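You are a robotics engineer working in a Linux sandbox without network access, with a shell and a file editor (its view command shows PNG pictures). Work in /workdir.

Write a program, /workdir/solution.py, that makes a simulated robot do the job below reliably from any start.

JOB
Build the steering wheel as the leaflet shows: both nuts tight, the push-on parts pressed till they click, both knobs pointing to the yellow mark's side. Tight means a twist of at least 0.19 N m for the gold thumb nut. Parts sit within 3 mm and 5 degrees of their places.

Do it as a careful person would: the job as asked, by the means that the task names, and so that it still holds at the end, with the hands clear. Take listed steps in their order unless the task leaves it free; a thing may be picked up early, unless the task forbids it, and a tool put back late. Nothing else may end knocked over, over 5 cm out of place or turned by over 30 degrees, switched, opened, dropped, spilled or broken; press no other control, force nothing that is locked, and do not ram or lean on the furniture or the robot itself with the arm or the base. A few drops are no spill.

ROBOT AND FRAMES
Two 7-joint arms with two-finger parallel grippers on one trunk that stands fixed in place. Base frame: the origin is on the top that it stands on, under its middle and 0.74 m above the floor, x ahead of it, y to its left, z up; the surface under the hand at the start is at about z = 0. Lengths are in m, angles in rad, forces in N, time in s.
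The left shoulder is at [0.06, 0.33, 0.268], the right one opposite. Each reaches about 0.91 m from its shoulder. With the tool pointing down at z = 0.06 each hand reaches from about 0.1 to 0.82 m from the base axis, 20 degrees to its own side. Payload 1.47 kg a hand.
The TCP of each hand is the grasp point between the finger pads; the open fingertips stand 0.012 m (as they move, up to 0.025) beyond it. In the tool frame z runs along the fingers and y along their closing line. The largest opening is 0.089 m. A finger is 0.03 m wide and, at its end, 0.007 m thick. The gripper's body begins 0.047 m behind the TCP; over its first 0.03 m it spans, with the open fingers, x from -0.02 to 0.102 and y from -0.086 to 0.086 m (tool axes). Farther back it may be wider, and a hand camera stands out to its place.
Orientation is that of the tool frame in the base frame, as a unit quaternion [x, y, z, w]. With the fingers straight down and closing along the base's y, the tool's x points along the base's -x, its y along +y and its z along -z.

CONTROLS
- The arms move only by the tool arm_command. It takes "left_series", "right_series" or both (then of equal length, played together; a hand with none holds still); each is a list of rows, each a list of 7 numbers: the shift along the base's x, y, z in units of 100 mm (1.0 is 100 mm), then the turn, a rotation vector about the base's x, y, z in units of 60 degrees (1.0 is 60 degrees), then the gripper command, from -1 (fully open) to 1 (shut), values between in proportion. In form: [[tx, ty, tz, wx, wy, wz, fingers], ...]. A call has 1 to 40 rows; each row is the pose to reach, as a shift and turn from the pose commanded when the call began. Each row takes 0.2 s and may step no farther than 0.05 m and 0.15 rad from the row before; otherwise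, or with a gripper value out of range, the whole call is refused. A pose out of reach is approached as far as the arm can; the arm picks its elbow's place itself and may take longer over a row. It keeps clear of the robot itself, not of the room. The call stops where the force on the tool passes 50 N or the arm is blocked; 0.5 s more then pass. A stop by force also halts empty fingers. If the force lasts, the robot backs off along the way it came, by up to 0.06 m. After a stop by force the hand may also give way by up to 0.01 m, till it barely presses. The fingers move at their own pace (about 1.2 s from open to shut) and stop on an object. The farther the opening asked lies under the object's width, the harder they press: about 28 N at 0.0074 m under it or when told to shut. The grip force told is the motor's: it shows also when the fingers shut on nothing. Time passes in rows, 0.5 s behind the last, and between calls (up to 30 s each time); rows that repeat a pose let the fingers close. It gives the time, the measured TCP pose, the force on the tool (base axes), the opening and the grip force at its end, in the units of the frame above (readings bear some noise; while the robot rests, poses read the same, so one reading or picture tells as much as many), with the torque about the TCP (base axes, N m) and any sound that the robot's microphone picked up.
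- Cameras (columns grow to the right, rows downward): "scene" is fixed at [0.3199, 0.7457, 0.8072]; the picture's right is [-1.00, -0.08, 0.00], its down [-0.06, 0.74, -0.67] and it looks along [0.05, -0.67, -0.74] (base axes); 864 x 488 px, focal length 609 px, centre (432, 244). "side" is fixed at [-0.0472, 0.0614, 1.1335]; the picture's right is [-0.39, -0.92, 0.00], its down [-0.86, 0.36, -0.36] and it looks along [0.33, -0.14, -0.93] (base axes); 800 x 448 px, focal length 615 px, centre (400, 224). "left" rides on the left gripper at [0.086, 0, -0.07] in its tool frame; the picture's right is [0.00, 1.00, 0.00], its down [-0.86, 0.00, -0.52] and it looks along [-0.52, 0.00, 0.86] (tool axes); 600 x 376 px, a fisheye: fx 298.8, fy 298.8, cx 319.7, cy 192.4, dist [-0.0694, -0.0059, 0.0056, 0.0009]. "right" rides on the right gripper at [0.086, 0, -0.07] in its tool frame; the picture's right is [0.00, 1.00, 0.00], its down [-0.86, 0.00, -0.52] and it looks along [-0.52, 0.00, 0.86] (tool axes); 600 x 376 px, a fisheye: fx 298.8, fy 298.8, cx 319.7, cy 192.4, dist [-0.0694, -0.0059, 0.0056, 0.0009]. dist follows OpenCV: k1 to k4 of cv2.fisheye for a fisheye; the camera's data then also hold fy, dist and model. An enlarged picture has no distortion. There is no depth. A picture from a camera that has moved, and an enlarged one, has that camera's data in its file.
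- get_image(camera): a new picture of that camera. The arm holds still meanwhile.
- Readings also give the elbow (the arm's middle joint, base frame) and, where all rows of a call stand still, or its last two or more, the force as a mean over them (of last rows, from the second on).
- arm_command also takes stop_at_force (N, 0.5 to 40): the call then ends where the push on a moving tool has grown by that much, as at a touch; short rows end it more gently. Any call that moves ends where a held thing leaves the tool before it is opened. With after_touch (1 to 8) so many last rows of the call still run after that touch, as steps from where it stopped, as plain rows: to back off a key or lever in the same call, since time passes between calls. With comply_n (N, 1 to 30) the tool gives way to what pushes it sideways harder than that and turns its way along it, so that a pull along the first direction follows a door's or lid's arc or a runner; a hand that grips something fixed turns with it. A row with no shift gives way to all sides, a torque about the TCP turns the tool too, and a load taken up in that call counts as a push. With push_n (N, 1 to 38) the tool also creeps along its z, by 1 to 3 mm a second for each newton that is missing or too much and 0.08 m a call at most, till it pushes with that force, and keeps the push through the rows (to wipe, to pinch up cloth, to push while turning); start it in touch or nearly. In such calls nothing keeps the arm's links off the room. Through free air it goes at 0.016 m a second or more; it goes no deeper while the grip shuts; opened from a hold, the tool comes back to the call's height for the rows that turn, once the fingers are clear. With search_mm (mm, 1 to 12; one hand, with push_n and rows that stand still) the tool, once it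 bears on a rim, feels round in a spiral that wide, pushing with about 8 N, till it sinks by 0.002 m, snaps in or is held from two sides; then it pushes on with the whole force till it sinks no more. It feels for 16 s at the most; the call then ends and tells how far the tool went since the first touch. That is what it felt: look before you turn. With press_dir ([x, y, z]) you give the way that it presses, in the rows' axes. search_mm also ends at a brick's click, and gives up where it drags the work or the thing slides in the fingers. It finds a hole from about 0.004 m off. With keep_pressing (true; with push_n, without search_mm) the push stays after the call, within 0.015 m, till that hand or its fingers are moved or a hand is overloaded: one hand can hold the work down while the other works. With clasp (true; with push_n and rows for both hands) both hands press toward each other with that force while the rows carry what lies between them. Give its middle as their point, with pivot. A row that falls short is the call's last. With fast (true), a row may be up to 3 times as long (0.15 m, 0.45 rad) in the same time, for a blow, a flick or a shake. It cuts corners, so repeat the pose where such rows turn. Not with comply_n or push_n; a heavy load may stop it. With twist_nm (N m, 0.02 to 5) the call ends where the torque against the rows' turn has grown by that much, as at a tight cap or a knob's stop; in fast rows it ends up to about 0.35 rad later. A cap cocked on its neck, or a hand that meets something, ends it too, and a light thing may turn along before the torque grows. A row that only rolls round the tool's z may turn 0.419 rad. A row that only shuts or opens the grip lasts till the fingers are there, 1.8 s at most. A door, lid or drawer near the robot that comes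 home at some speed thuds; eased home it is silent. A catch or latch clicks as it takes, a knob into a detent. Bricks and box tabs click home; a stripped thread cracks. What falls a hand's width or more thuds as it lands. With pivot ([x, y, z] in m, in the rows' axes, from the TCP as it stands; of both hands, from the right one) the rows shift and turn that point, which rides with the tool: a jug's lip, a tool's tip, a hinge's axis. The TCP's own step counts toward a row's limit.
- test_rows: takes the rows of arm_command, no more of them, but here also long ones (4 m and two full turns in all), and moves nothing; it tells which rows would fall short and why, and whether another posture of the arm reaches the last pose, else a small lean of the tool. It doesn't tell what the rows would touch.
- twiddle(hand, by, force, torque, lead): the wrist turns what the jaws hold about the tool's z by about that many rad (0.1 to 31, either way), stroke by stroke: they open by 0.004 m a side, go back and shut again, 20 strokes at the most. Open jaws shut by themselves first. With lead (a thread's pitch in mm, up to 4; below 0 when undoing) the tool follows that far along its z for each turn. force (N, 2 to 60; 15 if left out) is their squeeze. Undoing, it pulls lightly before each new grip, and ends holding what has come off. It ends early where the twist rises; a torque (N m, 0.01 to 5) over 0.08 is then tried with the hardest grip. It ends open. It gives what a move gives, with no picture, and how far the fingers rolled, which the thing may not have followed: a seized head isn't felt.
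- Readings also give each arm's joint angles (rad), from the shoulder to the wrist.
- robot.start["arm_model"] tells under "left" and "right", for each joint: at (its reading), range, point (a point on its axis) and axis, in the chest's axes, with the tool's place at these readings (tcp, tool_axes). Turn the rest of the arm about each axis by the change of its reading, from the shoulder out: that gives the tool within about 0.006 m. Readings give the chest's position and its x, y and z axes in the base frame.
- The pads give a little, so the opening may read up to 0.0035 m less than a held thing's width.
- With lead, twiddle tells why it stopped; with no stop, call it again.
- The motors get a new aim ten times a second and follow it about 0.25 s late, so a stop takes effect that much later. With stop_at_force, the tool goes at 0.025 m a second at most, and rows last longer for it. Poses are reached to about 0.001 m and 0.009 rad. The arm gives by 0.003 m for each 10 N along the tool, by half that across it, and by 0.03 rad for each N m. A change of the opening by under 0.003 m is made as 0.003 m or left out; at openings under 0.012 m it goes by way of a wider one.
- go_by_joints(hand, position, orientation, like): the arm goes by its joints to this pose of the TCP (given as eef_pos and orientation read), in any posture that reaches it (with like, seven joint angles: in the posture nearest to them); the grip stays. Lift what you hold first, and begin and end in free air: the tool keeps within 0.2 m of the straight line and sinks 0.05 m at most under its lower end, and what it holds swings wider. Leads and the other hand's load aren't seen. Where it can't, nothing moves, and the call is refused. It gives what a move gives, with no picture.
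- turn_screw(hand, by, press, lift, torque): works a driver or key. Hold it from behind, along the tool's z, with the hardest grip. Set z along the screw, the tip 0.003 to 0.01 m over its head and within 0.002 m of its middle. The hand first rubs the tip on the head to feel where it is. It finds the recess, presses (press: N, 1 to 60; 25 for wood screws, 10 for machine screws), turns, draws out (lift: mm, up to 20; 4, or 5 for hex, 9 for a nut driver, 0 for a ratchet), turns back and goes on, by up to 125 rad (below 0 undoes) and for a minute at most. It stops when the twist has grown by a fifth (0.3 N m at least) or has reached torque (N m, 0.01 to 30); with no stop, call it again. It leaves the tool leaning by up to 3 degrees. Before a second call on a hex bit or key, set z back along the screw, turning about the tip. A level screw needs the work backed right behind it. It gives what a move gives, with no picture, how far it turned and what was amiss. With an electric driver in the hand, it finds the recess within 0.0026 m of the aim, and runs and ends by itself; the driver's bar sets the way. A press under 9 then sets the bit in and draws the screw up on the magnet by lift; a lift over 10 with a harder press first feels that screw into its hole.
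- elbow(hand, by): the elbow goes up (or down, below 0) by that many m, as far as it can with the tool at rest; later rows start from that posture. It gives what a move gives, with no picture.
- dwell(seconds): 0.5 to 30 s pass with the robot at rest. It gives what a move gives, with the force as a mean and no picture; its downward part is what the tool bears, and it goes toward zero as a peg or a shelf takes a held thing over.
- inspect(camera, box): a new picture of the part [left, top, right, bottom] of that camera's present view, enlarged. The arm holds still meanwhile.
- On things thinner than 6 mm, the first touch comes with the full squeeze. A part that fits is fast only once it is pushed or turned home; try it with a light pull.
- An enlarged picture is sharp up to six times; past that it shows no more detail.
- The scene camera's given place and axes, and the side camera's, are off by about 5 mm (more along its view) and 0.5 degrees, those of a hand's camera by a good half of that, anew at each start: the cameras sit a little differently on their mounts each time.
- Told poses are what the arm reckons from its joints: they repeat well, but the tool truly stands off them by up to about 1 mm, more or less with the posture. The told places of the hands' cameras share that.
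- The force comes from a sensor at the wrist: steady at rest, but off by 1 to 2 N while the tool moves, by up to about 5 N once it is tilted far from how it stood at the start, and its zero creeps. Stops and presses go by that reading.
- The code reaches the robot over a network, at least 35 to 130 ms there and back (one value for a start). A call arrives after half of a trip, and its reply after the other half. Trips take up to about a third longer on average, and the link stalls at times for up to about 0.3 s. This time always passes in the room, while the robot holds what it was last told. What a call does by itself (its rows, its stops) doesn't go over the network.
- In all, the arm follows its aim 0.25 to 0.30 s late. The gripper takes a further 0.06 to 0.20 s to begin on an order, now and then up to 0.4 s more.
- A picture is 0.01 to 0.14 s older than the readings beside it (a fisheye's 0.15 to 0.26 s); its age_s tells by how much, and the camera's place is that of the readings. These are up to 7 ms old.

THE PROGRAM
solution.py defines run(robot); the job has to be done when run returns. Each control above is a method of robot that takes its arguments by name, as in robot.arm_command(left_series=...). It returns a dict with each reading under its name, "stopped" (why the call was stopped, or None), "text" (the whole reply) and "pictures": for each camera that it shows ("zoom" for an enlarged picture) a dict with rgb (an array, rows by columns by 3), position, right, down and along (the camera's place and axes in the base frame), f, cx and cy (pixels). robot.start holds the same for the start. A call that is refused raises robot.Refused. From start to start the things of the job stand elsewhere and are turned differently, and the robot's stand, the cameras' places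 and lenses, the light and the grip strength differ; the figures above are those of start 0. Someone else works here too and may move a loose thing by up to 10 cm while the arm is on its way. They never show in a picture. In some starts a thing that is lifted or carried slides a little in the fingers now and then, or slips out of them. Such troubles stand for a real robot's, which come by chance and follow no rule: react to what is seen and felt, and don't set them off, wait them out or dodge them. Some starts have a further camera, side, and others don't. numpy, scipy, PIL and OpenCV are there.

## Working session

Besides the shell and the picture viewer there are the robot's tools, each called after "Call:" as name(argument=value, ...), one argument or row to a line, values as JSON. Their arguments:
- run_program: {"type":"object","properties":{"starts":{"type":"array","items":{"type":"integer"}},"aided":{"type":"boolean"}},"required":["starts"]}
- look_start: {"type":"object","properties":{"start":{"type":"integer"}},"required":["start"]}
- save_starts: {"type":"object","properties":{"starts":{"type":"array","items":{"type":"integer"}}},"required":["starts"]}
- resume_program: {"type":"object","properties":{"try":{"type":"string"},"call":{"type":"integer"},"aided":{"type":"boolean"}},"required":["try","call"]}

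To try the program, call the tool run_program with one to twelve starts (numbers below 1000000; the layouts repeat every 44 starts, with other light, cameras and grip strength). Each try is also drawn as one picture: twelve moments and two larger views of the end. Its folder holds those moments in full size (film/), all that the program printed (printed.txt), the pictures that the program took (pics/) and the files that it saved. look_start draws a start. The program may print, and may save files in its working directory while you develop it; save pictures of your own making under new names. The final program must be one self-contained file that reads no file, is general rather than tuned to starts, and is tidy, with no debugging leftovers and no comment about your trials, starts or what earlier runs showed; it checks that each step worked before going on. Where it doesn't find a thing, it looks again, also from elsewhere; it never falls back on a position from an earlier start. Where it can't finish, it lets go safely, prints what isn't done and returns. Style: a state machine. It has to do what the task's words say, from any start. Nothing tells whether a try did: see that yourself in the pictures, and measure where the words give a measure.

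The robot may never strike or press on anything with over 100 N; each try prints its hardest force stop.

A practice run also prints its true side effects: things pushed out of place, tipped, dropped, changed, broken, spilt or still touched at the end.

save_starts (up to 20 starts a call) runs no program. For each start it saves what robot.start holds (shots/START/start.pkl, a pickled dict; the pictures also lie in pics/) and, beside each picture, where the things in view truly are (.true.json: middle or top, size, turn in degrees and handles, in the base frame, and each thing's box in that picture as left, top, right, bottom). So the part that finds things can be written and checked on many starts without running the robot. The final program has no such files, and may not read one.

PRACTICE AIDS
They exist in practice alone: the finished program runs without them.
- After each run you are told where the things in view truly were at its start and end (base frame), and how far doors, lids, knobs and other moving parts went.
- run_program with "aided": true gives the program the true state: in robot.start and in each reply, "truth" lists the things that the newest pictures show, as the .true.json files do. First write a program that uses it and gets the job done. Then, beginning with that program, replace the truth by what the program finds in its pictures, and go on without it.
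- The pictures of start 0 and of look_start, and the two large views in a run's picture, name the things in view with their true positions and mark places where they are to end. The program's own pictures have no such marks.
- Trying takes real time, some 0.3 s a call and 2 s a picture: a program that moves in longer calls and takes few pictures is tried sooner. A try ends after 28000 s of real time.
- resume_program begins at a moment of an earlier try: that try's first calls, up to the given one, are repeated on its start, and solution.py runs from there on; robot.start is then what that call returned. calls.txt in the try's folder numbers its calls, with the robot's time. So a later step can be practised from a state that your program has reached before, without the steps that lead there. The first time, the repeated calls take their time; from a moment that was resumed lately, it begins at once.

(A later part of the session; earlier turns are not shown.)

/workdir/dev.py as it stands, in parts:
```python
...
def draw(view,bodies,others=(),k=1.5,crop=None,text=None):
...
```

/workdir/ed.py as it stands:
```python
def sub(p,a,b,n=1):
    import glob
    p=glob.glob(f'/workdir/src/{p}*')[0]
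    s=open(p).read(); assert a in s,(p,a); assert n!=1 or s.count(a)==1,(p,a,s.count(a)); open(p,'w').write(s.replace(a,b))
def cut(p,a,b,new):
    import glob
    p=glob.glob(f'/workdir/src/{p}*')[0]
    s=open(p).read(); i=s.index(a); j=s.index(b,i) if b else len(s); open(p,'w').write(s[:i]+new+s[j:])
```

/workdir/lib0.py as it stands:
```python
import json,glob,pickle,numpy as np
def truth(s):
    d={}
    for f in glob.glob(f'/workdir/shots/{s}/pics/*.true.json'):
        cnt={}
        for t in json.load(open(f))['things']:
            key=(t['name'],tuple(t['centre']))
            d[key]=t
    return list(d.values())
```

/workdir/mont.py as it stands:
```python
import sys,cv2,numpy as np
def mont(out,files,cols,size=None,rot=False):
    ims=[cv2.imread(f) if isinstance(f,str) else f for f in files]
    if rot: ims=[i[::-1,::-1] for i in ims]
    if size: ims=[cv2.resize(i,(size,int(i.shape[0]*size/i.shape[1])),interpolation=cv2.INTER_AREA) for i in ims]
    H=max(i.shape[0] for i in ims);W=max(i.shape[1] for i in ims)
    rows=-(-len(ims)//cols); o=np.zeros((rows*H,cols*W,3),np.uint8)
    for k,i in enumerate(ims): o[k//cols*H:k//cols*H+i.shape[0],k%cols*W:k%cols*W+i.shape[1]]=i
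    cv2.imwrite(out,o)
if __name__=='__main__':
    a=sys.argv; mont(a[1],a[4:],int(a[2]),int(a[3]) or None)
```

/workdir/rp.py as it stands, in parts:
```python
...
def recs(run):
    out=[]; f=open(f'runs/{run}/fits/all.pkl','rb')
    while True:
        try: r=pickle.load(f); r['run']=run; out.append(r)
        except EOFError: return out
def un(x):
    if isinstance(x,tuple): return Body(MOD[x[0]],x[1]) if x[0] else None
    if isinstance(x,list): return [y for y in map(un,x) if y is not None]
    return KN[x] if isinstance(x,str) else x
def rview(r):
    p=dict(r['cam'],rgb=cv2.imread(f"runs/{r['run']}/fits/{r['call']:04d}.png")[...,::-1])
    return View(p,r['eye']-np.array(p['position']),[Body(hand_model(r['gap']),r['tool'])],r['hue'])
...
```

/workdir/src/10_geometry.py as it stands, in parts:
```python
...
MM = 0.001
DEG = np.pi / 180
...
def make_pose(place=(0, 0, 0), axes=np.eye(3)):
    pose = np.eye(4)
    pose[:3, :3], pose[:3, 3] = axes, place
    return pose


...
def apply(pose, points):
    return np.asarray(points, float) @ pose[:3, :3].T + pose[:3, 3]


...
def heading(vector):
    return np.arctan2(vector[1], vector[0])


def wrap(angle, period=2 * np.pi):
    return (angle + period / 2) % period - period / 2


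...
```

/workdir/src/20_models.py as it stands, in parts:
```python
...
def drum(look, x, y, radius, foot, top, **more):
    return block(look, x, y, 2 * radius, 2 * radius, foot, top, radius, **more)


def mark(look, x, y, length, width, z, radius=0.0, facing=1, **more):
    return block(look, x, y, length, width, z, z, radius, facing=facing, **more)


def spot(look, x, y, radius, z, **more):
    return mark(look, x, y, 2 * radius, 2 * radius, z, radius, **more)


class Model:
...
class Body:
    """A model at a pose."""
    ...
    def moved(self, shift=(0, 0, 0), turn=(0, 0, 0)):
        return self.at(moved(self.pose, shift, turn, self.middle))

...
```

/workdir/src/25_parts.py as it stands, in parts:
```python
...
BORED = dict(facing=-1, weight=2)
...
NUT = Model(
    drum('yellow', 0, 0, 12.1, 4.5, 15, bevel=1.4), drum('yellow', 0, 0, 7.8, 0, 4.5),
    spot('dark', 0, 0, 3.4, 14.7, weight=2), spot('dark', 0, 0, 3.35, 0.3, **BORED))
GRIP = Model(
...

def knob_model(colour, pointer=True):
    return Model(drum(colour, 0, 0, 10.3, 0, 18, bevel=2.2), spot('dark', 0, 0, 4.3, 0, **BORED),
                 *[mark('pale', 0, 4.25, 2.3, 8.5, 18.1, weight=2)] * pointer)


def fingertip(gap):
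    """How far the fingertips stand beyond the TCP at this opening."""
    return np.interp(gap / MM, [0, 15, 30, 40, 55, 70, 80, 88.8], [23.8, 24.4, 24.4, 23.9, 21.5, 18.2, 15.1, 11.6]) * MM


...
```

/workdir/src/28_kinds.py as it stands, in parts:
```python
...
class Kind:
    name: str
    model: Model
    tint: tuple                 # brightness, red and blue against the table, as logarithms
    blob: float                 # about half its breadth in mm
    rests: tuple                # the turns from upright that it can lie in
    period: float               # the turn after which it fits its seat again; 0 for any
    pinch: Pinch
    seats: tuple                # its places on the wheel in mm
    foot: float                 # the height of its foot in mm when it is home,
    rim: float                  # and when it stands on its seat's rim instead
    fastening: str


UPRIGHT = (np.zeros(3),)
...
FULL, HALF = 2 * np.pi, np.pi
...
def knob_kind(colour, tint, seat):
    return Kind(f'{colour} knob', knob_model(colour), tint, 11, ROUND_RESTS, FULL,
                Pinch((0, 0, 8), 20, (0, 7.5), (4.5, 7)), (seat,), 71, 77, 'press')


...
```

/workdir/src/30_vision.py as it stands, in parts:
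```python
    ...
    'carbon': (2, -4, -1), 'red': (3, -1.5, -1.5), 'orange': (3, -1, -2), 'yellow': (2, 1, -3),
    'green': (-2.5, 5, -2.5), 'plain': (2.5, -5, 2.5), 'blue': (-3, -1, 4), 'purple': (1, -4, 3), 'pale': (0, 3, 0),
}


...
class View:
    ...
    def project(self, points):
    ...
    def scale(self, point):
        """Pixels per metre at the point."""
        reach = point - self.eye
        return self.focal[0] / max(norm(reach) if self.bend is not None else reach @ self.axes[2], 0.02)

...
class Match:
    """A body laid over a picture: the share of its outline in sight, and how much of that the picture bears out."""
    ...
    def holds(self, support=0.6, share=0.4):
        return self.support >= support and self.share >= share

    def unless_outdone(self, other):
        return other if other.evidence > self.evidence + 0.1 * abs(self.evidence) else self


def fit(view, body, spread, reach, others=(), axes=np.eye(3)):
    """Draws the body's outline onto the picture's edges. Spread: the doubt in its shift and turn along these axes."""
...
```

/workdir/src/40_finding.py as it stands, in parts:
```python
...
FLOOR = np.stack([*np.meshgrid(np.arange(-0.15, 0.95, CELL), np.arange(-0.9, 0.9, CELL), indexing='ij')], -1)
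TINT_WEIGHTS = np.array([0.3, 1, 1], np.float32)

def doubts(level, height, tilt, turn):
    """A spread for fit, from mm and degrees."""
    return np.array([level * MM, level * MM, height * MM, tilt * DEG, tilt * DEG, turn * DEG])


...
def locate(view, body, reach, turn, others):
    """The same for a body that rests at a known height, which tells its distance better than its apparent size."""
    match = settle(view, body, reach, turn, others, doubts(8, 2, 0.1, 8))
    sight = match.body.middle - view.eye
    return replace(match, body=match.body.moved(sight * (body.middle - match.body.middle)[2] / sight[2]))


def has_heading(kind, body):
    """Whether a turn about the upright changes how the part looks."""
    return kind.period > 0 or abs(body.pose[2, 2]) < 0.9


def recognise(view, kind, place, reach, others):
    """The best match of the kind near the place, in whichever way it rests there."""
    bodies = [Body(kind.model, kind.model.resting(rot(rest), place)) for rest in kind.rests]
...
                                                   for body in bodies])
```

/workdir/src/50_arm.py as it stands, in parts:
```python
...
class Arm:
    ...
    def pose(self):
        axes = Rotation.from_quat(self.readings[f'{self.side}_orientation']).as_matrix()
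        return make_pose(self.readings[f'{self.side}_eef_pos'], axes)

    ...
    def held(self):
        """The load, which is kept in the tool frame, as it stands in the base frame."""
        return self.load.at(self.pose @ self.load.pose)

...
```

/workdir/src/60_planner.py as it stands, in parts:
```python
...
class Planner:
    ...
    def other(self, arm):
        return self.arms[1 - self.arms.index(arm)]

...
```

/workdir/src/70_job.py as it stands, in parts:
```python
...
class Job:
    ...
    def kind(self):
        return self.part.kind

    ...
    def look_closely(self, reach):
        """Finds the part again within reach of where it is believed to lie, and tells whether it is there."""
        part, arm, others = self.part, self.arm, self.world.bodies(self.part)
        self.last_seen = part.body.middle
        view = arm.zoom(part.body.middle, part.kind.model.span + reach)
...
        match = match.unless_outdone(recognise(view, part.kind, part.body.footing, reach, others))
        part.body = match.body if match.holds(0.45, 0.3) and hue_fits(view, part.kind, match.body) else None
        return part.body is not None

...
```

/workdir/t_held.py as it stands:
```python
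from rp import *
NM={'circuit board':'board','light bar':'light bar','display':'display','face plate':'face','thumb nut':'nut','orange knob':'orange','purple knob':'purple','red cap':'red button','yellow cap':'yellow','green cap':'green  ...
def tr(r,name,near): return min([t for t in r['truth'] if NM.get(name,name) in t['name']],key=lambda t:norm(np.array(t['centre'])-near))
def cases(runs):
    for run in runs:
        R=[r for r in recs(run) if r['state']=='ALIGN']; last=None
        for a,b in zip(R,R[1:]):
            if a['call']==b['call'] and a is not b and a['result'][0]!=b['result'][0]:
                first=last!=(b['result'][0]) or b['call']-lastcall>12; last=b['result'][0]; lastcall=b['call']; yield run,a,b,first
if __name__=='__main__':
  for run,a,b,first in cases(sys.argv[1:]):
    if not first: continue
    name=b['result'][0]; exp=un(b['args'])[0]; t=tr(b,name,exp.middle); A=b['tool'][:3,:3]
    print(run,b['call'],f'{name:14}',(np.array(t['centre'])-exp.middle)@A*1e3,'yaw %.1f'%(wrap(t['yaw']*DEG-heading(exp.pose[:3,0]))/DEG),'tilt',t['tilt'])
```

```bash
cd /workdir && grep -h "twid" runs/025_start9/log.txt runs/025_start10/log.txt | sed -E 's/ q\[[^]]*\]//; s/ +/ /g' | cut -c1-330; cat > e6.py <<'EOF'
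from ed import *
sub('30',"'purple': (1, -4, 3), 'pale': (0, 3, 0),\n}","'purple': (1, -4, 3),\n    'on orange': (-3, 1, 2), 'on purple': (-1, 4, -3),\n}")
cut('25',"def knob_model","def fingertip",'''def knob_model(colour, body=True):
    """A knob with its pointer; without the body only the pointer is sought."""
    return Model(drum(colour if body else None, 0, 0, 10.3, 0, 18, bevel=2.2),
                 mark(f'on {colour}', 0, 4.25, 2.3, 8.5, 18.1, weight=2), *[spot('dark', 0, 0, 4.3, 0, **BORED)] * body)


''')
sub('28',"    fastening: str\n","    fastening: str\n    pointer: Model = None       # the mark that tells how a round part is turned\n")
sub('28',"(4.5, 7)), (seat,), 71, 77, 'press')","(4.5, 7)), (seat,), 71, 77, 'press', knob_model(colour, body=False))")
sub('40',"def has_heading(",'''def in_fingers(view, held, axes):
    """The best match of a held body, which may have slid along the fingers or tilted between them."""
    slid = foremost(fit(view, held.moved(axes @ (across, 0, along) * MM), FIRMLY_HELD, 2 * MM, axes=axes)
                    for along in (0, 3, 6, 9, 12) for across in (0, -2.5, 2.5))
    tilted = foremost(fit(view, slid.body.moved(turn=axes[:, 1] * tilt * DEG), LOOSELY_HELD, 3 * MM, axes=axes)
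                      for tilt in (0, -5, 5, -11, 11))
    return tilted if tilted.support > slid.support + 0.15 else slid


def pointing(view, kind, body):
    """The body turned as its pointer shows, if it has one. That is fitted alone, so that only its direction counts."""
    if not kind.pointer:
        return body
    match = foremost(fit(view, Body(kind.pointer, body.moved(turn=Z * turn * DEG).pose), doubts(0.8, 0.1, 0.1, 15), 1.2 * MM)
                     for turn in (0, -12, 12, -24, 24))
    return body.moved(turn=Z * wrap(heading(match.body.pose[:3, 0]) - heading(body.pose[:3, 0]))) if match.holds() else body


def has_heading(''')
sub('40',"""    return functools.reduce(Match.unless_outdone, [locate(view, body, reach, HALF * has_heading(kind, body), others)
                                                   for body in bodies])""","""    return foremost(locate(view, body, reach, HALF * has_heading(kind, body), others) for body in bodies)""")
sub('30','''
    def unless_outdone(self, other):
        return other if other.evidence > self.evidence + 0.1 * abs(self.evidence) else self
''','''

def foremost(matches):
    """The best of the matches; a later one has to be clearly better to take the place of an earlier one."""
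    return functools.reduce(lambda old, new: new if new.evidence > old.evidence + 0.1 * abs(old.evidence) else old, matches)
''')
sub('70',"""        match = locate(view, part.body, reach, 12 * DEG * has_heading(part.kind, part.body), others)
        match = match.unless_outdone(recognise(view, part.kind, part.body.footing, reach, others))
""","""        match = foremost([locate(view, part.body, reach, 12 * DEG * has_heading(part.kind, part.body), others),
                          recognise(view, part.kind, part.body.footing, reach, others)])
""")
sub('40',"TINT_WEIGHTS = ","FIRMLY_HELD = np.array([1.2 * MM, 0.5 * MM, 1 * MM, 0.2 * DEG, 0.3 * DEG, 4 * DEG])     # doubts along the tool's axes\nLOOSELY_HELD = FIRMLY_HELD * (2, 1, 2, 2, 12, 1)\nTINT_WEIGHTS = ")
EOF
python3 e6.py; cat > t_held2.py <<'EOF'
from t_held import *
for run,a,b,first in cases(sys.argv[1:]):
    if not first: continue
    name=b['result'][0]; exp=un(b['args'])[0]; A=b['tool'][:3,:3]; v=rview(b); t0=time.time(); m=in_fingers(v,exp,A); bd=pointing(v,KN[name],m.body); dt=time.time()-t0
    t=tr(b,name,exp.middle); c=un(a['result']); cn=a['result'][0]; cm=apply(c.pose,(0,.002,.044)) if cn=='wheel' else c.middle; tc=tr(a,cn,cm)
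    e=(bd.middle-t['centre'])-(cm-tc['centre']); ey=wrap(heading(bd.pose[:3,0])-t['yaw']*DEG)-wrap(heading(c.pose[:3,0])-tc['yaw']*DEG)
    print(run[4:],b['call'],f'{name:14} su{m.support:.2f} moved',(bd.middle-exp.middle)@A*1e3,'rel',(e@A*1e3).round(1),'yaw %.1f'%(wrap(ey)/DEG) if KN[name].period else '','tilt %.1f'%(bd.tilt/DEG),t['tilt'],'%.1fs'%dt)
EOF
python3 t_held2.py 025_start9 025_start10 025_start13 025_start0
```

```text
 282 t456 twid0 l [287.8 64.8 102.7] y-28.6 l-1.8 g34.3 F[ 0.3 -0.1 0.1] fingers rolled: 17.802 strokes: 7
 283 t524 twid0 l [286.6 65.6 101.1] y111.4 l3.6 g34.3 F[ 0.2 -0.1 0.2] fingers rolled: 13.963 strokes: 7 stopped: the twist at the wrist rose to the torque asked for
 316 t650 twid0 l [287.1 199.5 103.9] y19.6 l3.3 g34.1 F[ 0.9 0. -0.5] fingers rolled: 16.93 strokes: 8
 317 t728 twid0 l [287.6 199.4 104.5] y2.3 l0.3 g34.3 F[ 0.8 -0.2 -0.1] fingers rolled: 13.107 strokes: 9 stopped: the twist at the wrist rose to the torque asked for
 231 t392 twid0 r [339.2 -85.8 103.2] y70.0 l4.8 g34.6 F[0. 0.4 0.1] fingers rolled: 16.057 strokes: 6
 232 t462 twid0 r [339.9 -85.3 100.8] y147.9 l2.5 g34.6 F[0.3 0.1 0. ] fingers rolled: 14.818 strokes: 7 stopped: the twist at the wrist rose to the torque asked for
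 269 t594 twid0 l [338.3 48.9 103.6] y-9.1 l-1.6 g33.6 F[-0.3 0. 0.7] fingers rolled: 17.453 strokes: 7
 270 t672 twid0 l [338.8 50.1 104. ] y104.3 l8.5 g34.6 F[-0.2 0.3 0.7] fingers rolled: 14.399 strokes: 8 stopped: the twist at the wrist rose to the torque asked for
start9 59 circuit board  su0.79 moved [-0.78 -0.34 -0.38] rel [ 0.5 -1.4  0.7] yaw -0.0 tilt 0.1 0 0.4s
start9 148 light bar      su0.56 moved [-0.86  0.64 -0.13] rel [-0.8 -0.7  0.4] yaw -0.0 tilt 0.3 0 0.3s
start9 215 display        su0.72 moved [ 0.89 -1.27 -0.51] rel [-0.4 -0.3 -0.2] yaw 0.0 tilt 0.3 0 0.4s
start9 249 face plate     su0.91 moved [ 0.16 -0.22 -1.01] rel [-0.   1.3 -0. ] yaw -0.3 tilt 0.1 0 0.5s
start9 278 thumb nut      su0.94 moved [-2.14 -0.12  1.91] rel [-1.  -0.4  1.2]  tilt 4.9 0 0.2s
start9 303 thumb nut      su0.90 moved [-2.91 -0.05  1.41] rel [-2.8 -0.9  2.3]  tilt 4.7 0 0.2s
start9 340 orange knob    su0.91 moved [-0.04 -0.51  3.99] rel [-0.6 -0.2 -1.3] yaw -1.4 tilt 0.2 0 0.2s
start9 382 purple knob    su0.92 moved [ 1.36 -0.78 -0.52] rel [-0.5  0.1 -0.6] yaw 0.3 tilt 0.1 0 0.2s
start9 413 red cap        su0.82 moved [ 0.32  0.16 -0.32] rel [ 0.3 -0.3  0.2]  tilt 0.3 0 0.1s
start9 445 yellow cap     su0.82 moved [ 0.61 -0.05 -0.29] rel [ 0.2  0.6 -0.3]  tilt 0.2 0 0.1s
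start9 471 green cap      su0.73 moved [ 1.19 -0.52  0.46] rel [-0.2  0.   0.4]  tilt 0.2 0 0.1s
start10 60 circuit board  su0.75 moved [-1.09 -0.15  1.44] rel [-0.5 -1.   0.4] yaw -0.1 tilt 0.4 1 0.4s
start10 128 light bar      su0.59 moved [-0.12  1.03  0.32] rel [-0.1  0.4 -0.8] yaw 0.5 tilt 0.1 0 0.3s
start10 176 display        su0.93 moved [0.83 0.17 0.36] rel [-0.9  0.7 -0.5] yaw 0.2 tilt 0.3 0 0.4s
start10 201 face plate     su0.86 moved [ 0.9   1.19 -0.86] rel [-0.3 -2.2  0.7] yaw 0.1 tilt 0.2 0 0.5s
start10 224 thumb nut      su0.89 moved [-3.53  1.13  2.08] rel [-2.8 -0.2  2.2]  tilt 4.7 0 0.2s
start10 256 thumb nut      su0.88 moved [-3.54  0.4   3.24] rel [-3.   0.4  2.4]  tilt 4.0 0 0.2s
start10 292 orange knob    su0.91 moved [ 0.55  1.12 -0.02] rel [-0.3  0.4 -0.5] yaw -1.0 tilt 0.1 0 0.2s
start10 325 purple knob    su0.83 moved [-1.38  0.39  1.32] rel [-1.  -0.1 -0.7] yaw -4.8 tilt 0.1 0 0.2s
start10 373 red cap        su0.70 moved [-0.27  0.42 -0.28] rel [-0.9  0.2 -0.1]  tilt 0.0 0 0.1s
start10 401 yellow cap     su0.60 moved [-2.62 -1.02  2.62] rel [-0.5  0.1 -0.2]  tilt 0.2 0 0.1s
start10 454 green cap      su0.85 moved [-0.11  0.86 -0.11] rel [ 0.2 -0.6 -1.3]  tilt 0.1 0 0.1s
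start13 53 circuit board  su0.82 moved [-1.52  0.72  1.5 ] rel [-0.5 -0.8 -0.3] yaw -0.0 tilt 0.2 0 0.4s
start13 117 light bar      su0.60 moved [-2.01  0.03  1.21] rel [-0.4 -0.5  0. ] yaw 0.1 tilt 0.1 0 0.3s
start13 168 display        su0.77 moved [-1.14  1.67  3.24] rel [-0.7  0.2 -0.1] yaw 0.4 tilt 0.4 0 0.3s
start0 58 circuit board  su0.83 moved [1.11 0.69 0.36] rel [-0.1 -0.5 -0.1] yaw 0.2 tilt 0.3 0 0.4s
start0 124 light bar      su0.67 moved [-0.98  0.32  1.38] rel [-0.2 -0.3 -0.6] yaw -0.2 tilt 0.2 0 0.3s
start0 190 display        su0.94 moved [-0.81  0.1   0.49] rel [ 0.1 -0.1  0.2] yaw -0.1 tilt 0.1 0 0.4s
```

```bash
cd /workdir && sed -n 30,60p dev.py; cat > t_a.py <<'EOF'
from t_held import *
out=[]
for run,a,b,first in cases(['025_start9','025_start10']):
    name=b['result'][0]
    if not first or not('nut' in name or 'knob' in name): continue
    exp=un(b['args'])[0]; A=b['tool'][:3,:3]; v=rview(b)
    if 'nut' in name: bd=fit(v,exp,FIRMLY_HELD,.002,axes=A).body
    else:
        m=in_fingers(v,exp,A); k=KN[name]
        ms=[fit(v, Body(k.pointer, m.body.moved(turn=Z * turn * DEG).pose), doubts(0.8, 0.1, 0.1, 15), 1.2 * MM) for turn in (0, -12, 12, -24, 24)]
        print(b['call'],[(round(x.support,2),round(heading(x.body.pose[:3,0])/DEG,1)) for x in ms]); bd=foremost(ms).body
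    im=draw(v,[bd],[],3); c0=v.project(bd.middle)*3; rr=int(.019*v.scale(bd.middle)*3)
    out.append(cv2.resize(cv2.getRectSubPix(im,(2*rr,2*rr),(float(c0[0]),float(c0[1]))),(450,450)))
mont('v/a.png',out,4)
EOF
python3 t_a.py
```

```text
    for it,reach in enumerate(reaches):
        mod,P,Ms,M=un(x); rows=[]
        alt=[]
        for j in range(m):
            y=x.copy(); y[j]+=0.2; alt.append(un(y)[0])
        A=[];b=[];w=[]
        for v,(vw,Mv) in enumerate(zip(views,Ms)):
            sc=vw.scale(Mv[:3,3]); rad=max(reach*MM*sc,1.6)
            for si,so in enumerate(mod.solids):
                if so.look is None: continue
                one=Model(*[s if k==si else __import__('copy').copy(s) for k,s in enumerate(mod.solids)])
                for k,s in enumerate(one.solids):
                    if k!=si: s.look=None
                try: e=outline(vw,Body(one,Mv),others[v] if others else (),4)
                except ValueError: continue
                if not len(e.points): continue
                o,st=trace(vw,e,rad); px=vw.project(e.points)
                sl=np.stack([((vw.project(e.points+1e-4*a)-px)*e.normals).sum(1)/1e-4 for a in np.eye(3)],1)*MM
                def sup(md): return (e.normals@vw.project(apply(Mv,md.solids[si].corners)).T).max(1)
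                s0=sup(mod); J=np.zeros((len(o),len(x)))
                for j in range(m): J[:,j]=(sup(alt[j])-s0)/0.2
                J[:,m:m+3]=sl; J[:,m+3:m+6]=np.cross(e.points-Mv[:3,3],sl); J[:,m+9+3*v:m+12+3*v]=-sl
                if shifts: J[:,m+6:m+9]=-sl@shifts[v]
                A.append(J/rad); b.append(o/rad); w.append(np.clip(st-.2,0,1)*e.weights/(3*MM)*9)
        A=np.vstack(A); b=np.concatenate(b); w=np.concatenate(w)
        sig=np.r_[np.full(m,.01 if it==0 else 2),posesig,[dsig]*3,[viewsig]*3*nv]; u=np.zeros(len(x))
        for soft in(1,.6,.35,.35):
            ww=w/(1+((b-A@u)/soft)**2)**2; H=A.T*ww@A+np.diag(sig**-2.); u=np.linalg.solve(H,A.T@(ww*b)-(x-x0)/sig**2)
        x=x+u
    mod,P,Ms,M=un(x); sd=np.sqrt(np.diag(np.linalg.inv(H)))
    print(', '.join(f'{k}={P[k]:.2f}({s:.2f})' for k,s in zip(names,sd)))
340 [(np.float64(0.94), np.float64(-88.8)), (np.float64(0.94), np.float64(-89.7)), (np.float64(0.94), np.float64(-88.2)), (np.float64(0.94), np.float64(-90.3)), (np.float64(0.94), np.float64(-87.3))]
382 [(np.float64(1.0), np.float64(-91.2)), (np.float64(1.0), np.float64(-91.6)), (np.float64(1.0), np.float64(-90.8)), (np.float64(1.0), np.float64(-91.8)), (np.float64(1.0), np.float64(-90.3))]
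292 [(np.float64(0.98), np.float64(-91.3)), (np.float64(0.97), np.float64(-92.8)), (np.float64(1.0), np.float64(-91.3)), (np.float64(0.93), np.float64(-93.8)), (np.float64(0.99), np.float64(-89.1))]
325 [(np.float64(0.89), np.float64(-95.0)), (np.float64(0.88), np.float64(-95.4)), (np.float64(0.89), np.float64(-86.9)), (np.float64(0.87), np.float64(-96.1)), (np.float64(0.87), np.float64(-86.2))]
```

View /workdir/v/a.png

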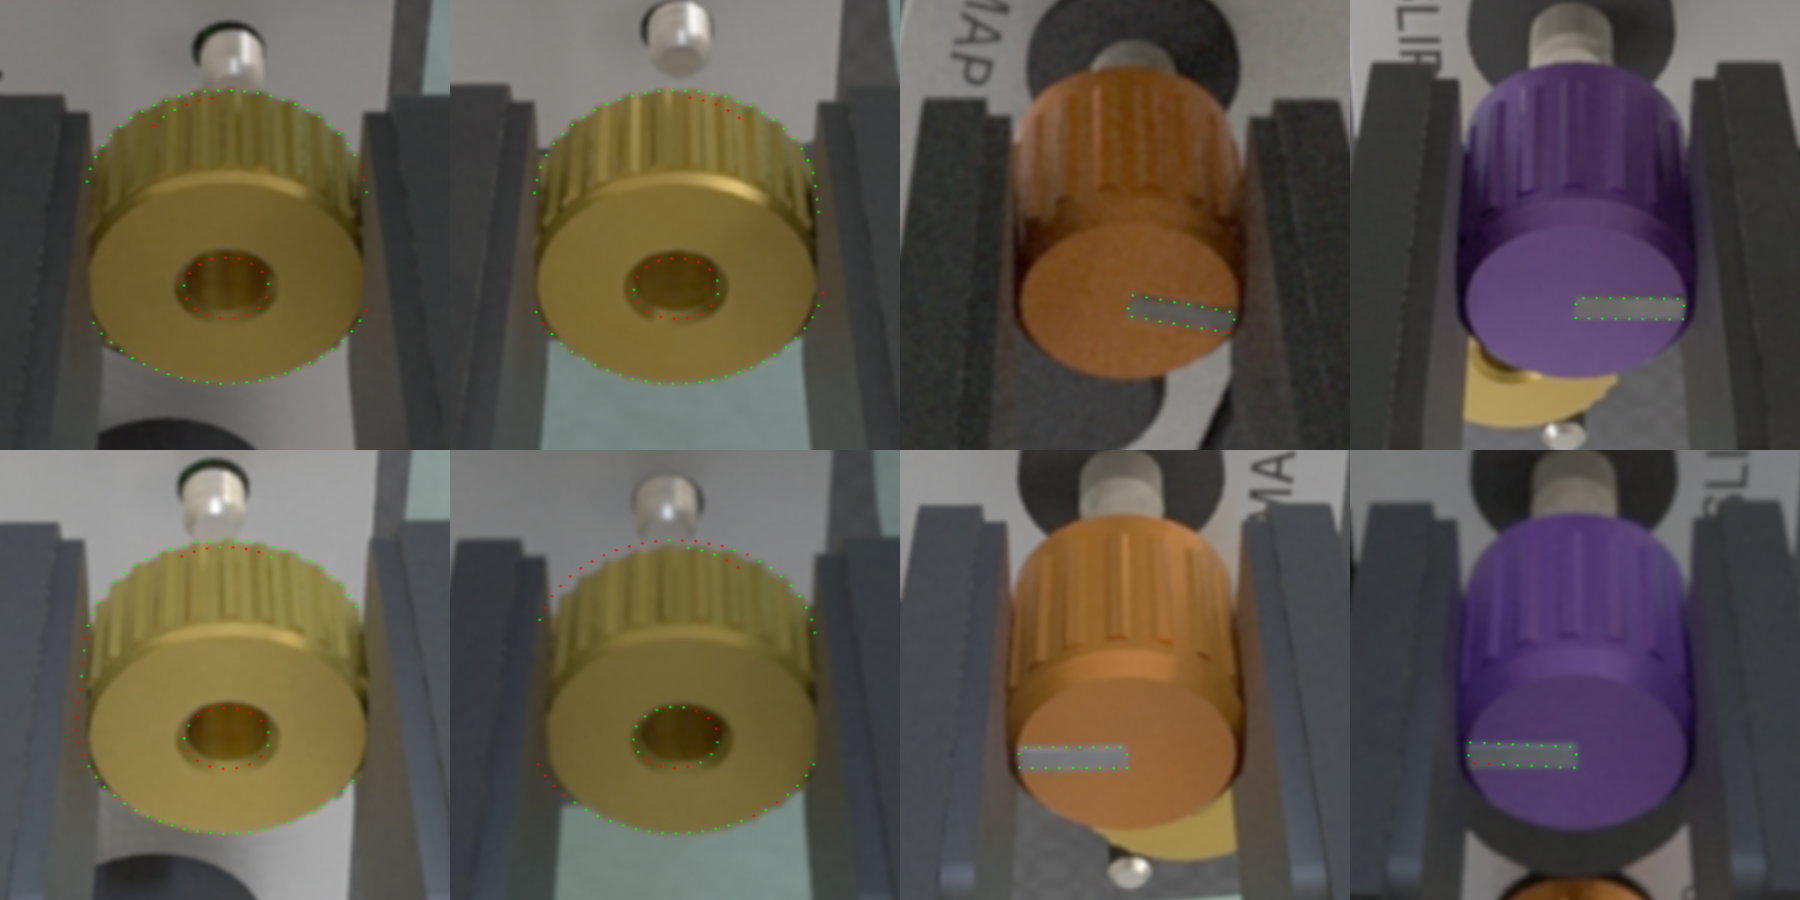

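```bash
cd /workdir && python3 - <<'EOF'
from ed import *
sub('25',"spot('dark', 0, 0, 3.4, 14.7, weight=2)","spot('dark', 0, 0, 3.9, 15)")
sub('25',"drum('yellow', 0, 0, 12.1, 4.5, 15, bevel=1.4), drum('yellow', 0, 0, 7.8, 0, 4.5)","drum('yellow', 0, 0, 12, 4.5, 15, bevel=1.3), drum('yellow', 0, 0, 7.5, 0, 4.5)")
sub('40',"doubts(0.8, 0.1, 0.1, 15)","doubts(1, 0.1, 0.1, 90)")
EOF
python3 t_held2.py 025_start9 025_start10 | grep "nut\|knob"; cat > t_a.py <<'EOF'
from t_held import *
import itertools
C=[(b,rview(b),a) for run,a,b,first in cases(['025_start9','025_start10']) if first and 'nut' in b['result'][0]]
F=[(r,rview(r)) for run in ('025_start9','025_start10') for r in recs(run) if r['fn']=='locate' and r['result'][0]=='thumb nut']
views=[v for _,v,_ in C]+[v for _,v in F]
def make(p): return Model(drum('yellow',0,0,p.r,p.f,15,bevel=p.b),spot('dark',0,0,p.h,p.hz))
def tot(par):
    mod=make(type('o',(),par)); e=[]
    for b,v,a in C:
        exp=un(b['args'])[0]; A=b['tool'][:3,:3]; t=tr(b,'thumb nut',exp.middle); bd=Body(mod,make_pose(np.array(t['centre'])-Z*.0075))
        m=foremost(fit(v,bd.moved(A@(x,0,0)*MM),FIRMLY_HELD,.002,axes=A) for x in (0,-1.5,1.5)); e.append((m.support,*((m.body.pose[:3,3]+Z*.0075-t['centre'])@A*1e3)))
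    for r,v in F:
        m=fit(v,Body(mod,un(r['result']).pose),doubts(8,2,.1,8),.002); e.append((m.support,*((m.body.pose[:3,3]-un(r['result']).pose[:3,3])*1e3)))
    return np.array(e)
par=dict(r=12,f=4.5,b=1.3,h=3.9,hz=15)
for k,vs in dict(r=(11.6,11.8,12,12.2),f=(3.5,4,4.5,5),b=(.8,1.1,1.4,1.7),h=(3.5,3.7,3.9,4.1),hz=(14.5,15)).items():
    for x in vs:
        e=tot({**par,k:x}); print(k,x,e[:4].mean(0),e[4:].mean(0))
EOF
python3 t_a.py
```

```text
start9 278 thumb nut      su0.85 moved [-0.07 -0.1  -0.24] rel [ 1.1 -0.4 -0.9]  tilt 0.2 0 0.2s
start9 303 thumb nut      su0.84 moved [-0.69 -0.14 -0.84] rel [-0.6 -1.   0.1]  tilt 0.2 0 0.2s
start9 340 orange knob    su0.91 moved [-0.04 -0.51  3.99] rel [-0.6 -0.2 -1.3] yaw -0.6 tilt 0.2 0 0.2s
start9 382 purple knob    su0.92 moved [ 1.36 -0.78 -0.52] rel [-0.5  0.1 -0.6] yaw 0.3 tilt 0.1 0 0.2s
start10 224 thumb nut      su0.76 moved [-1.15  0.94 -0.38] rel [-0.5 -0.4 -0.3]  tilt 0.0 0 0.2s
start10 256 thumb nut      su0.81 moved [-1.03  0.36  0.65] rel [-0.5  0.4 -0.1]  tilt 0.4 0 0.2s
start10 292 orange knob    su0.91 moved [ 0.55  1.12 -0.02] rel [-0.3  0.4 -0.5] yaw -2.3 tilt 0.1 0 0.2s
start10 325 purple knob    su0.83 moved [-1.38  0.39  1.32] rel [-1.  -0.1 -0.7] yaw -4.7 tilt 0.1 0 0.2s
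r 11.6 [ 0.85  0.54 -0.04 -1.19] [ 0.81 -0.49 -1.27  3.  ]
r 11.8 [ 0.86 -0.03 -0.01 -0.68] [ 0.85 -0.34 -0.6   1.57]
r 12 [ 0.85 -0.67 -0.02 -0.02] [ 0.87 -0.15  0.09  0.08]
r 12.2 [ 0.86 -1.35 -0.02  0.71] [ 0.84  0.04  0.73 -1.18]
f 3.5 [ 0.8  -1.94 -0.    1.  ] [ 0.81  0.04  0.74 -0.81]
f 4 [ 0.83 -1.42 -0.03  0.59] [ 0.85 -0.07  0.4  -0.27]
f 4.5 [ 0.85 -0.67 -0.02 -0.02] [ 0.87 -0.15  0.09  0.08]
f 5 [ 0.87  0.05 -0.   -0.58] [ 0.87 -0.23 -0.27  0.61]
b 0.8 [ 0.88 -1.24  0.    0.88] [ 0.85 -0.11  0.34 -0.71]
b 1.1 [ 0.87 -0.89  0.    0.33] [ 0.87 -0.14  0.16 -0.19]
b 1.4 [ 0.84 -0.57 -0.02 -0.18] [ 0.86 -0.17 -0.    0.31]
b 1.7 [ 0.81 -0.28 -0.03 -0.65] [ 0.86 -0.17 -0.2   0.88]
h 3.5 [ 0.77 -0.68  0.03 -0.03] [ 0.87 -0.08  0.03  0.05]
h 3.7 [ 0.79 -0.68  0.   -0.03] [ 0.85 -0.1   0.04  0.09]
h 3.9 [ 0.85 -0.67 -0.02 -0.02] [ 0.87 -0.15  0.09  0.08]
h 4.1 [ 0.89 -0.69 -0.01  0.04] [ 0.88 -0.18  0.05  0.16]
hz 14.5 [ 0.89 -0.78  0.    0.07] [ 0.99 -0.09  0.07  0.18]
hz 15 [ 0.85 -0.67 -0.02 -0.02] [ 0.87 -0.15  0.09  0.08]
```

```bash
cd /workdir && ls && wc -l src/* && cat build.sh ed.py lg.sh && cat src/10_geometry.py src/20_models.py
```

```text
ba.py
base.py
build.sh
c_fing.py
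c_parts.py
c_parts2.py
c_wheel.py
c_z.py
delta_l.pkl
delta_r.pkl
dev.py
e1.py
e2.py
e3.py
e4.py
e5.py
e6.py
ed.py
ih.py
ins.py
kin.py
leaf.py
lg.sh
lib0.py
m_col.py
m_face.py
m_grip.py
m_small.py
m_wheel.py
mk.sh
mont.py
o1.txt
o2.txt
pics
rect.py
rp.py
runs
shots
solution.py
src
start0
t_a.py
t_cal.py
t_draw.py
t_find.py
t_hand.py
t_held.py
t_held2.py
t_leads.py
t_plan.py
t_route.py
t_self.py
t_self2.py
t_table.py
v
wheel_fit.pkl
x
   96 src/10_geometry.py
  132 src/20_models.py
   88 src/25_parts.py
   68 src/28_kinds.py
  210 src/30_vision.py
  132 src/40_finding.py
  216 src/50_arm.py
   82 src/55_world.py
  369 src/60_planner.py
  114 src/65_scout.py
  300 src/70_job.py
  105 src/90_dev.py
 1912 total
#!/bin/bash
# build.sh final | dev [extra.py]
cd /workdir
if [ "$1" = final ]; then cat src/[1-8]*.py > solution.py; else cat src/[1-9]*.py $2 > solution.py; fi
python3 -c "import solution" && wc -l solution.py
def sub(p,a,b,n=1):
    import glob
    p=glob.glob(f'/workdir/src/{p}*')[0]
    s=open(p).read(); assert a in s,(p,a); assert n!=1 or s.count(a)==1,(p,a,s.count(a)); open(p,'w').write(s.replace(a,b))
def cut(p,a,b,new):
    import glob
    p=glob.glob(f'/workdir/src/{p}*')[0]
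    s=open(p).read(); i=s.index(a); j=s.index(b,i) if b else len(s); open(p,'w').write(s[:i]+new+s[j:])
#!/bin/bash
# lg.sh run pattern-from [n lines] [width]
awk -v p="$2" '$0~p{f=1} f' /workdir/runs/$1/log.txt | sed -E 's/ q\[[^]]*\]//; s/ +/ /g; s/\[ /[/g; s/stopped in row [0-9]+ \([a-z]+ hand\):/STOP/; s/the force on the tool changed.*/touch/; s/; the commanded.*//; s/(left|right) joints allow[^]]*\]//; s/arm_/a/; s/stop_at_force/sf/' | head -${3:-80} | cut -c1-${4:-170}
"""Builds the steering wheel of the leaflet with two arms, their hand cameras and their sense of touch.

The job is a state machine (class Job). For each part, in the leaflet's order, it finds the part, plans a grasp,
picks it, carries it over its place, lines it up by sight, sets it in by touch, fastens it and checks the result.
Lengths are in m and angles in rad; the tables of shapes are in mm. A pose is a 4 x 4 matrix in the base frame.
"""
import copy
import enum
import functools
import itertools
from dataclasses import dataclass, field, replace

import cv2
import numpy as np
from scipy.spatial.transform import Rotation

MM = 0.001
DEG = np.pi / 180
X, Y, Z = np.eye(3)
DOWN = np.diag([-1.0, 1.0, -1.0])


# ---------------------------------------------------------------- geometry

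def rot(vector):
    return cv2.Rodrigues(np.array(vector, float))[0]


def rotvec(matrix):
    return Rotation.from_matrix(matrix).as_rotvec()


def make_pose(place=(0, 0, 0), axes=np.eye(3)):
    pose = np.eye(4)
    pose[:3, :3], pose[:3, 3] = axes, place
    return pose


def moved(pose, shift=(0, 0, 0), turn=(0, 0, 0), pivot=None):
    """The pose turned about the pivot, or else its own origin, and shifted; both go by the base axes."""
    turning, pivot = rot(turn), pose[:3, 3] if pivot is None else pivot
    return make_pose(pivot + turning @ (pose[:3, 3] - pivot) + shift, turning @ pose[:3, :3])


def at_height(pose, z):
    return moved(pose, Z * (z - pose[2, 3]))


def apply(pose, points):
    return np.asarray(points, float) @ pose[:3, :3].T + pose[:3, 3]


def inverse(pose):
    return make_pose(-pose[:3, 3] @ pose[:3, :3], pose[:3, :3].T)


def between(first, last, share):
    return moved(first, share * (last - first)[:3, 3], share * rotvec(last[:3, :3] @ first[:3, :3].T))


def tool_axes(yaw, lean=0.0):
    """The tool pointing down, leaning about its closing line (above 0 the camera rises), then turned by yaw."""
    return rot(Z * yaw) @ rot(Y * lean) @ DOWN


def tool_angles(pose):
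    yaw = np.arctan2(-pose[0, 1], pose[1, 1])
    along = rot(Z * -yaw) @ pose[:3, 2]
    return yaw, np.arctan2(-along[0], -along[2])


def heading(vector):
    return np.arctan2(vector[1], vector[0])


def wrap(angle, period=2 * np.pi):
    return (angle + period / 2) % period - period / 2


def norm(vectors):
    return np.linalg.norm(vectors, axis=-1)


def unit(vector):
    return vector / norm(vector)


def apart(first, second):
    """The level distance between two poses."""
    return norm((first - second)[:2, 3])


def angle_between(first, last):
    return norm(rotvec(last[:3, :3] @ first[:3, :3].T))


# ---------------------------------------------------------------- shapes

AMPLE = 12 * MM


class Solid:
    """A convex piece of a model, given by its corners in mm. With a look, its outline is sought in pictures;
    with a facing it is a flat mark, seen from above (1) or from below (-1) only."""

    def __init__(self, look, corners, radius=0.0, facing=0, weight=1.0):
        self.look, self.facing, self.weight, self.radius = look, facing, weight, radius * MM
        self.corners = np.unique(np.round(corners, 3), axis=0) * MM
        low, high = self.corners.min(0), self.corners.max(0)
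        self.centre, self.half = (low + high) / 2, (high - low) / 2


def ring(x, y, length, width, z, radius):
    arc = np.linspace(0, np.pi / 2, 9 if radius > 3 else 4)
    quarter = np.c_[length / 2 + radius * (np.cos(arc) - 1), width / 2 + radius * (np.sin(arc) - 1)]
    flat = np.vstack([quarter * signs for signs in itertools.product((1, -1), repeat=2)]) + (x, y)
    return np.c_[flat, np.full(len(flat), z)]


def block(look, x, y, length, width, foot, top, radius=0.0, bevel=0.0, **more):
    rings = [ring(x, y, length, width, foot, radius), ring(x, y, length, width, top - bevel, radius),
             ring(x, y, length - 2 * bevel, width - 2 * bevel, top, max(radius - bevel, 0))]
    return Solid(look, np.vstack(rings), radius, **more)


def drum(look, x, y, radius, foot, top, **more):
    return block(look, x, y, 2 * radius, 2 * radius, foot, top, radius, **more)


def mark(look, x, y, length, width, z, radius=0.0, facing=1, **more):
    return block(look, x, y, length, width, z, z, radius, facing=facing, **more)


def spot(look, x, y, radius, z, **more):
    return mark(look, x, y, 2 * radius, 2 * radius, z, radius, **more)


class Model:
    def __init__(self, *solids):
        self.bulk = [solid for solid in solids if not solid.facing]
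        self.solids = self.bulk + [solid for solid in solids if solid.facing]
        self.centres = np.array([solid.centre for solid in self.bulk])
        self.halves = np.array([solid.half for solid in self.bulk])
        self.radii = np.array([solid.radius for solid in self.bulk])
        self.corners = np.vstack([solid.corners for solid in solids])
        self.low, self.high = self.corners.min(0), self.corners.max(0)
        self.middle = (self.low + self.high) / 2
        self.span = norm(self.corners - self.middle).max()

    def skin(self):
        """Points all over the solids' surfaces."""
        points = []
        for solid in self.bulk:
            counts = np.clip(np.ceil(solid.half / (3.5 * MM)), 1, 6).astype(int) + 1
            grid = np.array(list(itertools.product(*[np.linspace(-1, 1, count) for count in counts])))
            grid = grid[abs(grid).max(1) == 1] * solid.half
            core = np.clip(grid[:, :2], solid.radius - solid.half[:2], solid.half[:2] - solid.radius)
            rim = grid[:, :2] - core
            grid[:, :2] = core + rim * np.minimum(1, solid.radius / (norm(rim)[:, None] + 1e-9))
            points.append(grid + solid.centre)
        return np.unique(np.vstack(points), axis=0)

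    def resting(self, axes, place):
        """The pose with these axes, the middle over the place and the lowest corner at its height."""
        pose = make_pose(place - axes @ self.middle, axes)
        return moved(pose, Z * (place[2] - apply(pose, self.corners)[:, 2].min()))


def corner_distance(u, v):
    """The signed distance from the quarter plane where both are below 0."""
    return np.sqrt(np.maximum(u, 0) ** 2 + np.maximum(v, 0) ** 2) + np.minimum(np.maximum(u, v), 0)


@dataclass(frozen=True, eq=False)
class Body:
    """A model at a pose."""
    model: Model
    pose: np.ndarray

    @property
    def middle(self):
        return apply(self.pose, self.model.middle)

    @property
    def tilt(self):
        return np.arccos(np.clip(self.pose[2, 2], -1, 1))

    @property
    def footing(self):
        """The point under its middle, level with its lowest corner."""
        return np.array([*self.middle[:2], apply(self.pose, self.model.corners)[:, 2].min()])

    def at(self, pose):
        return replace(self, pose=pose)

    def moved(self, shift=(0, 0, 0), turn=(0, 0, 0)):
        return self.at(moved(self.pose, shift, turn, self.middle))

    def distance(self, points, chosen=slice(None)):
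        """The signed distance from each point to the nearest of the chosen solids."""
        centres, halves, radii = self.model.centres[chosen], self.model.halves[chosen], self.model.radii[chosen]
        local = (points - self.pose[:3, 3]) @ self.pose[:3, :3]
        x, y, z = (abs(local[..., axis, None] - centres[:, axis]) - halves[:, axis] for axis in range(3))
        return corner_distance(corner_distance(x + radii, y + radii) - radii, z).min(-1)

    def clearance(self, balls):
        """The least room between the solids and balls (rows of x, y, z, radius), if any come near."""
        model, margin = self.model, balls[:, 3].max() + AMPLE
        local = (self.pose[:3, :3].T @ (balls[:, :3] - self.pose[:3, 3]).T)
        low, high = model.centres - model.halves - margin, model.centres + model.halves + margin
        chosen = ((low < local.max(1)) & (high > local.min(1))).all(1)
        if not chosen.any():
            return AMPLE
        near = ((local > low[chosen].min(0)[:, None]) & (local < high[chosen].max(0)[:, None])).all(0)
        return np.min(self.distance(balls[near, :3], chosen) - balls[near, 3], initial=AMPLE)

    def cuts(self, eye, points):
        """For each point and solid, whether the line of sight passes through the solid's box."""
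        local = inverse(self.pose)
        start = apply(local, eye)
        rays = (apply(local, points) - start)[:, None] + 1e-12
        halves = self.model.halves - 0.4 * MM - 0.1 * np.outer(self.model.radii, (1, 1, 0))
        middle, half = (self.model.centres - start) / rays, halves / abs(rays)
        enter, leave = (middle - half).max(-1), (middle + half).min(-1)
        return (enter < leave) & (enter < 1) & (enter > 0)
```

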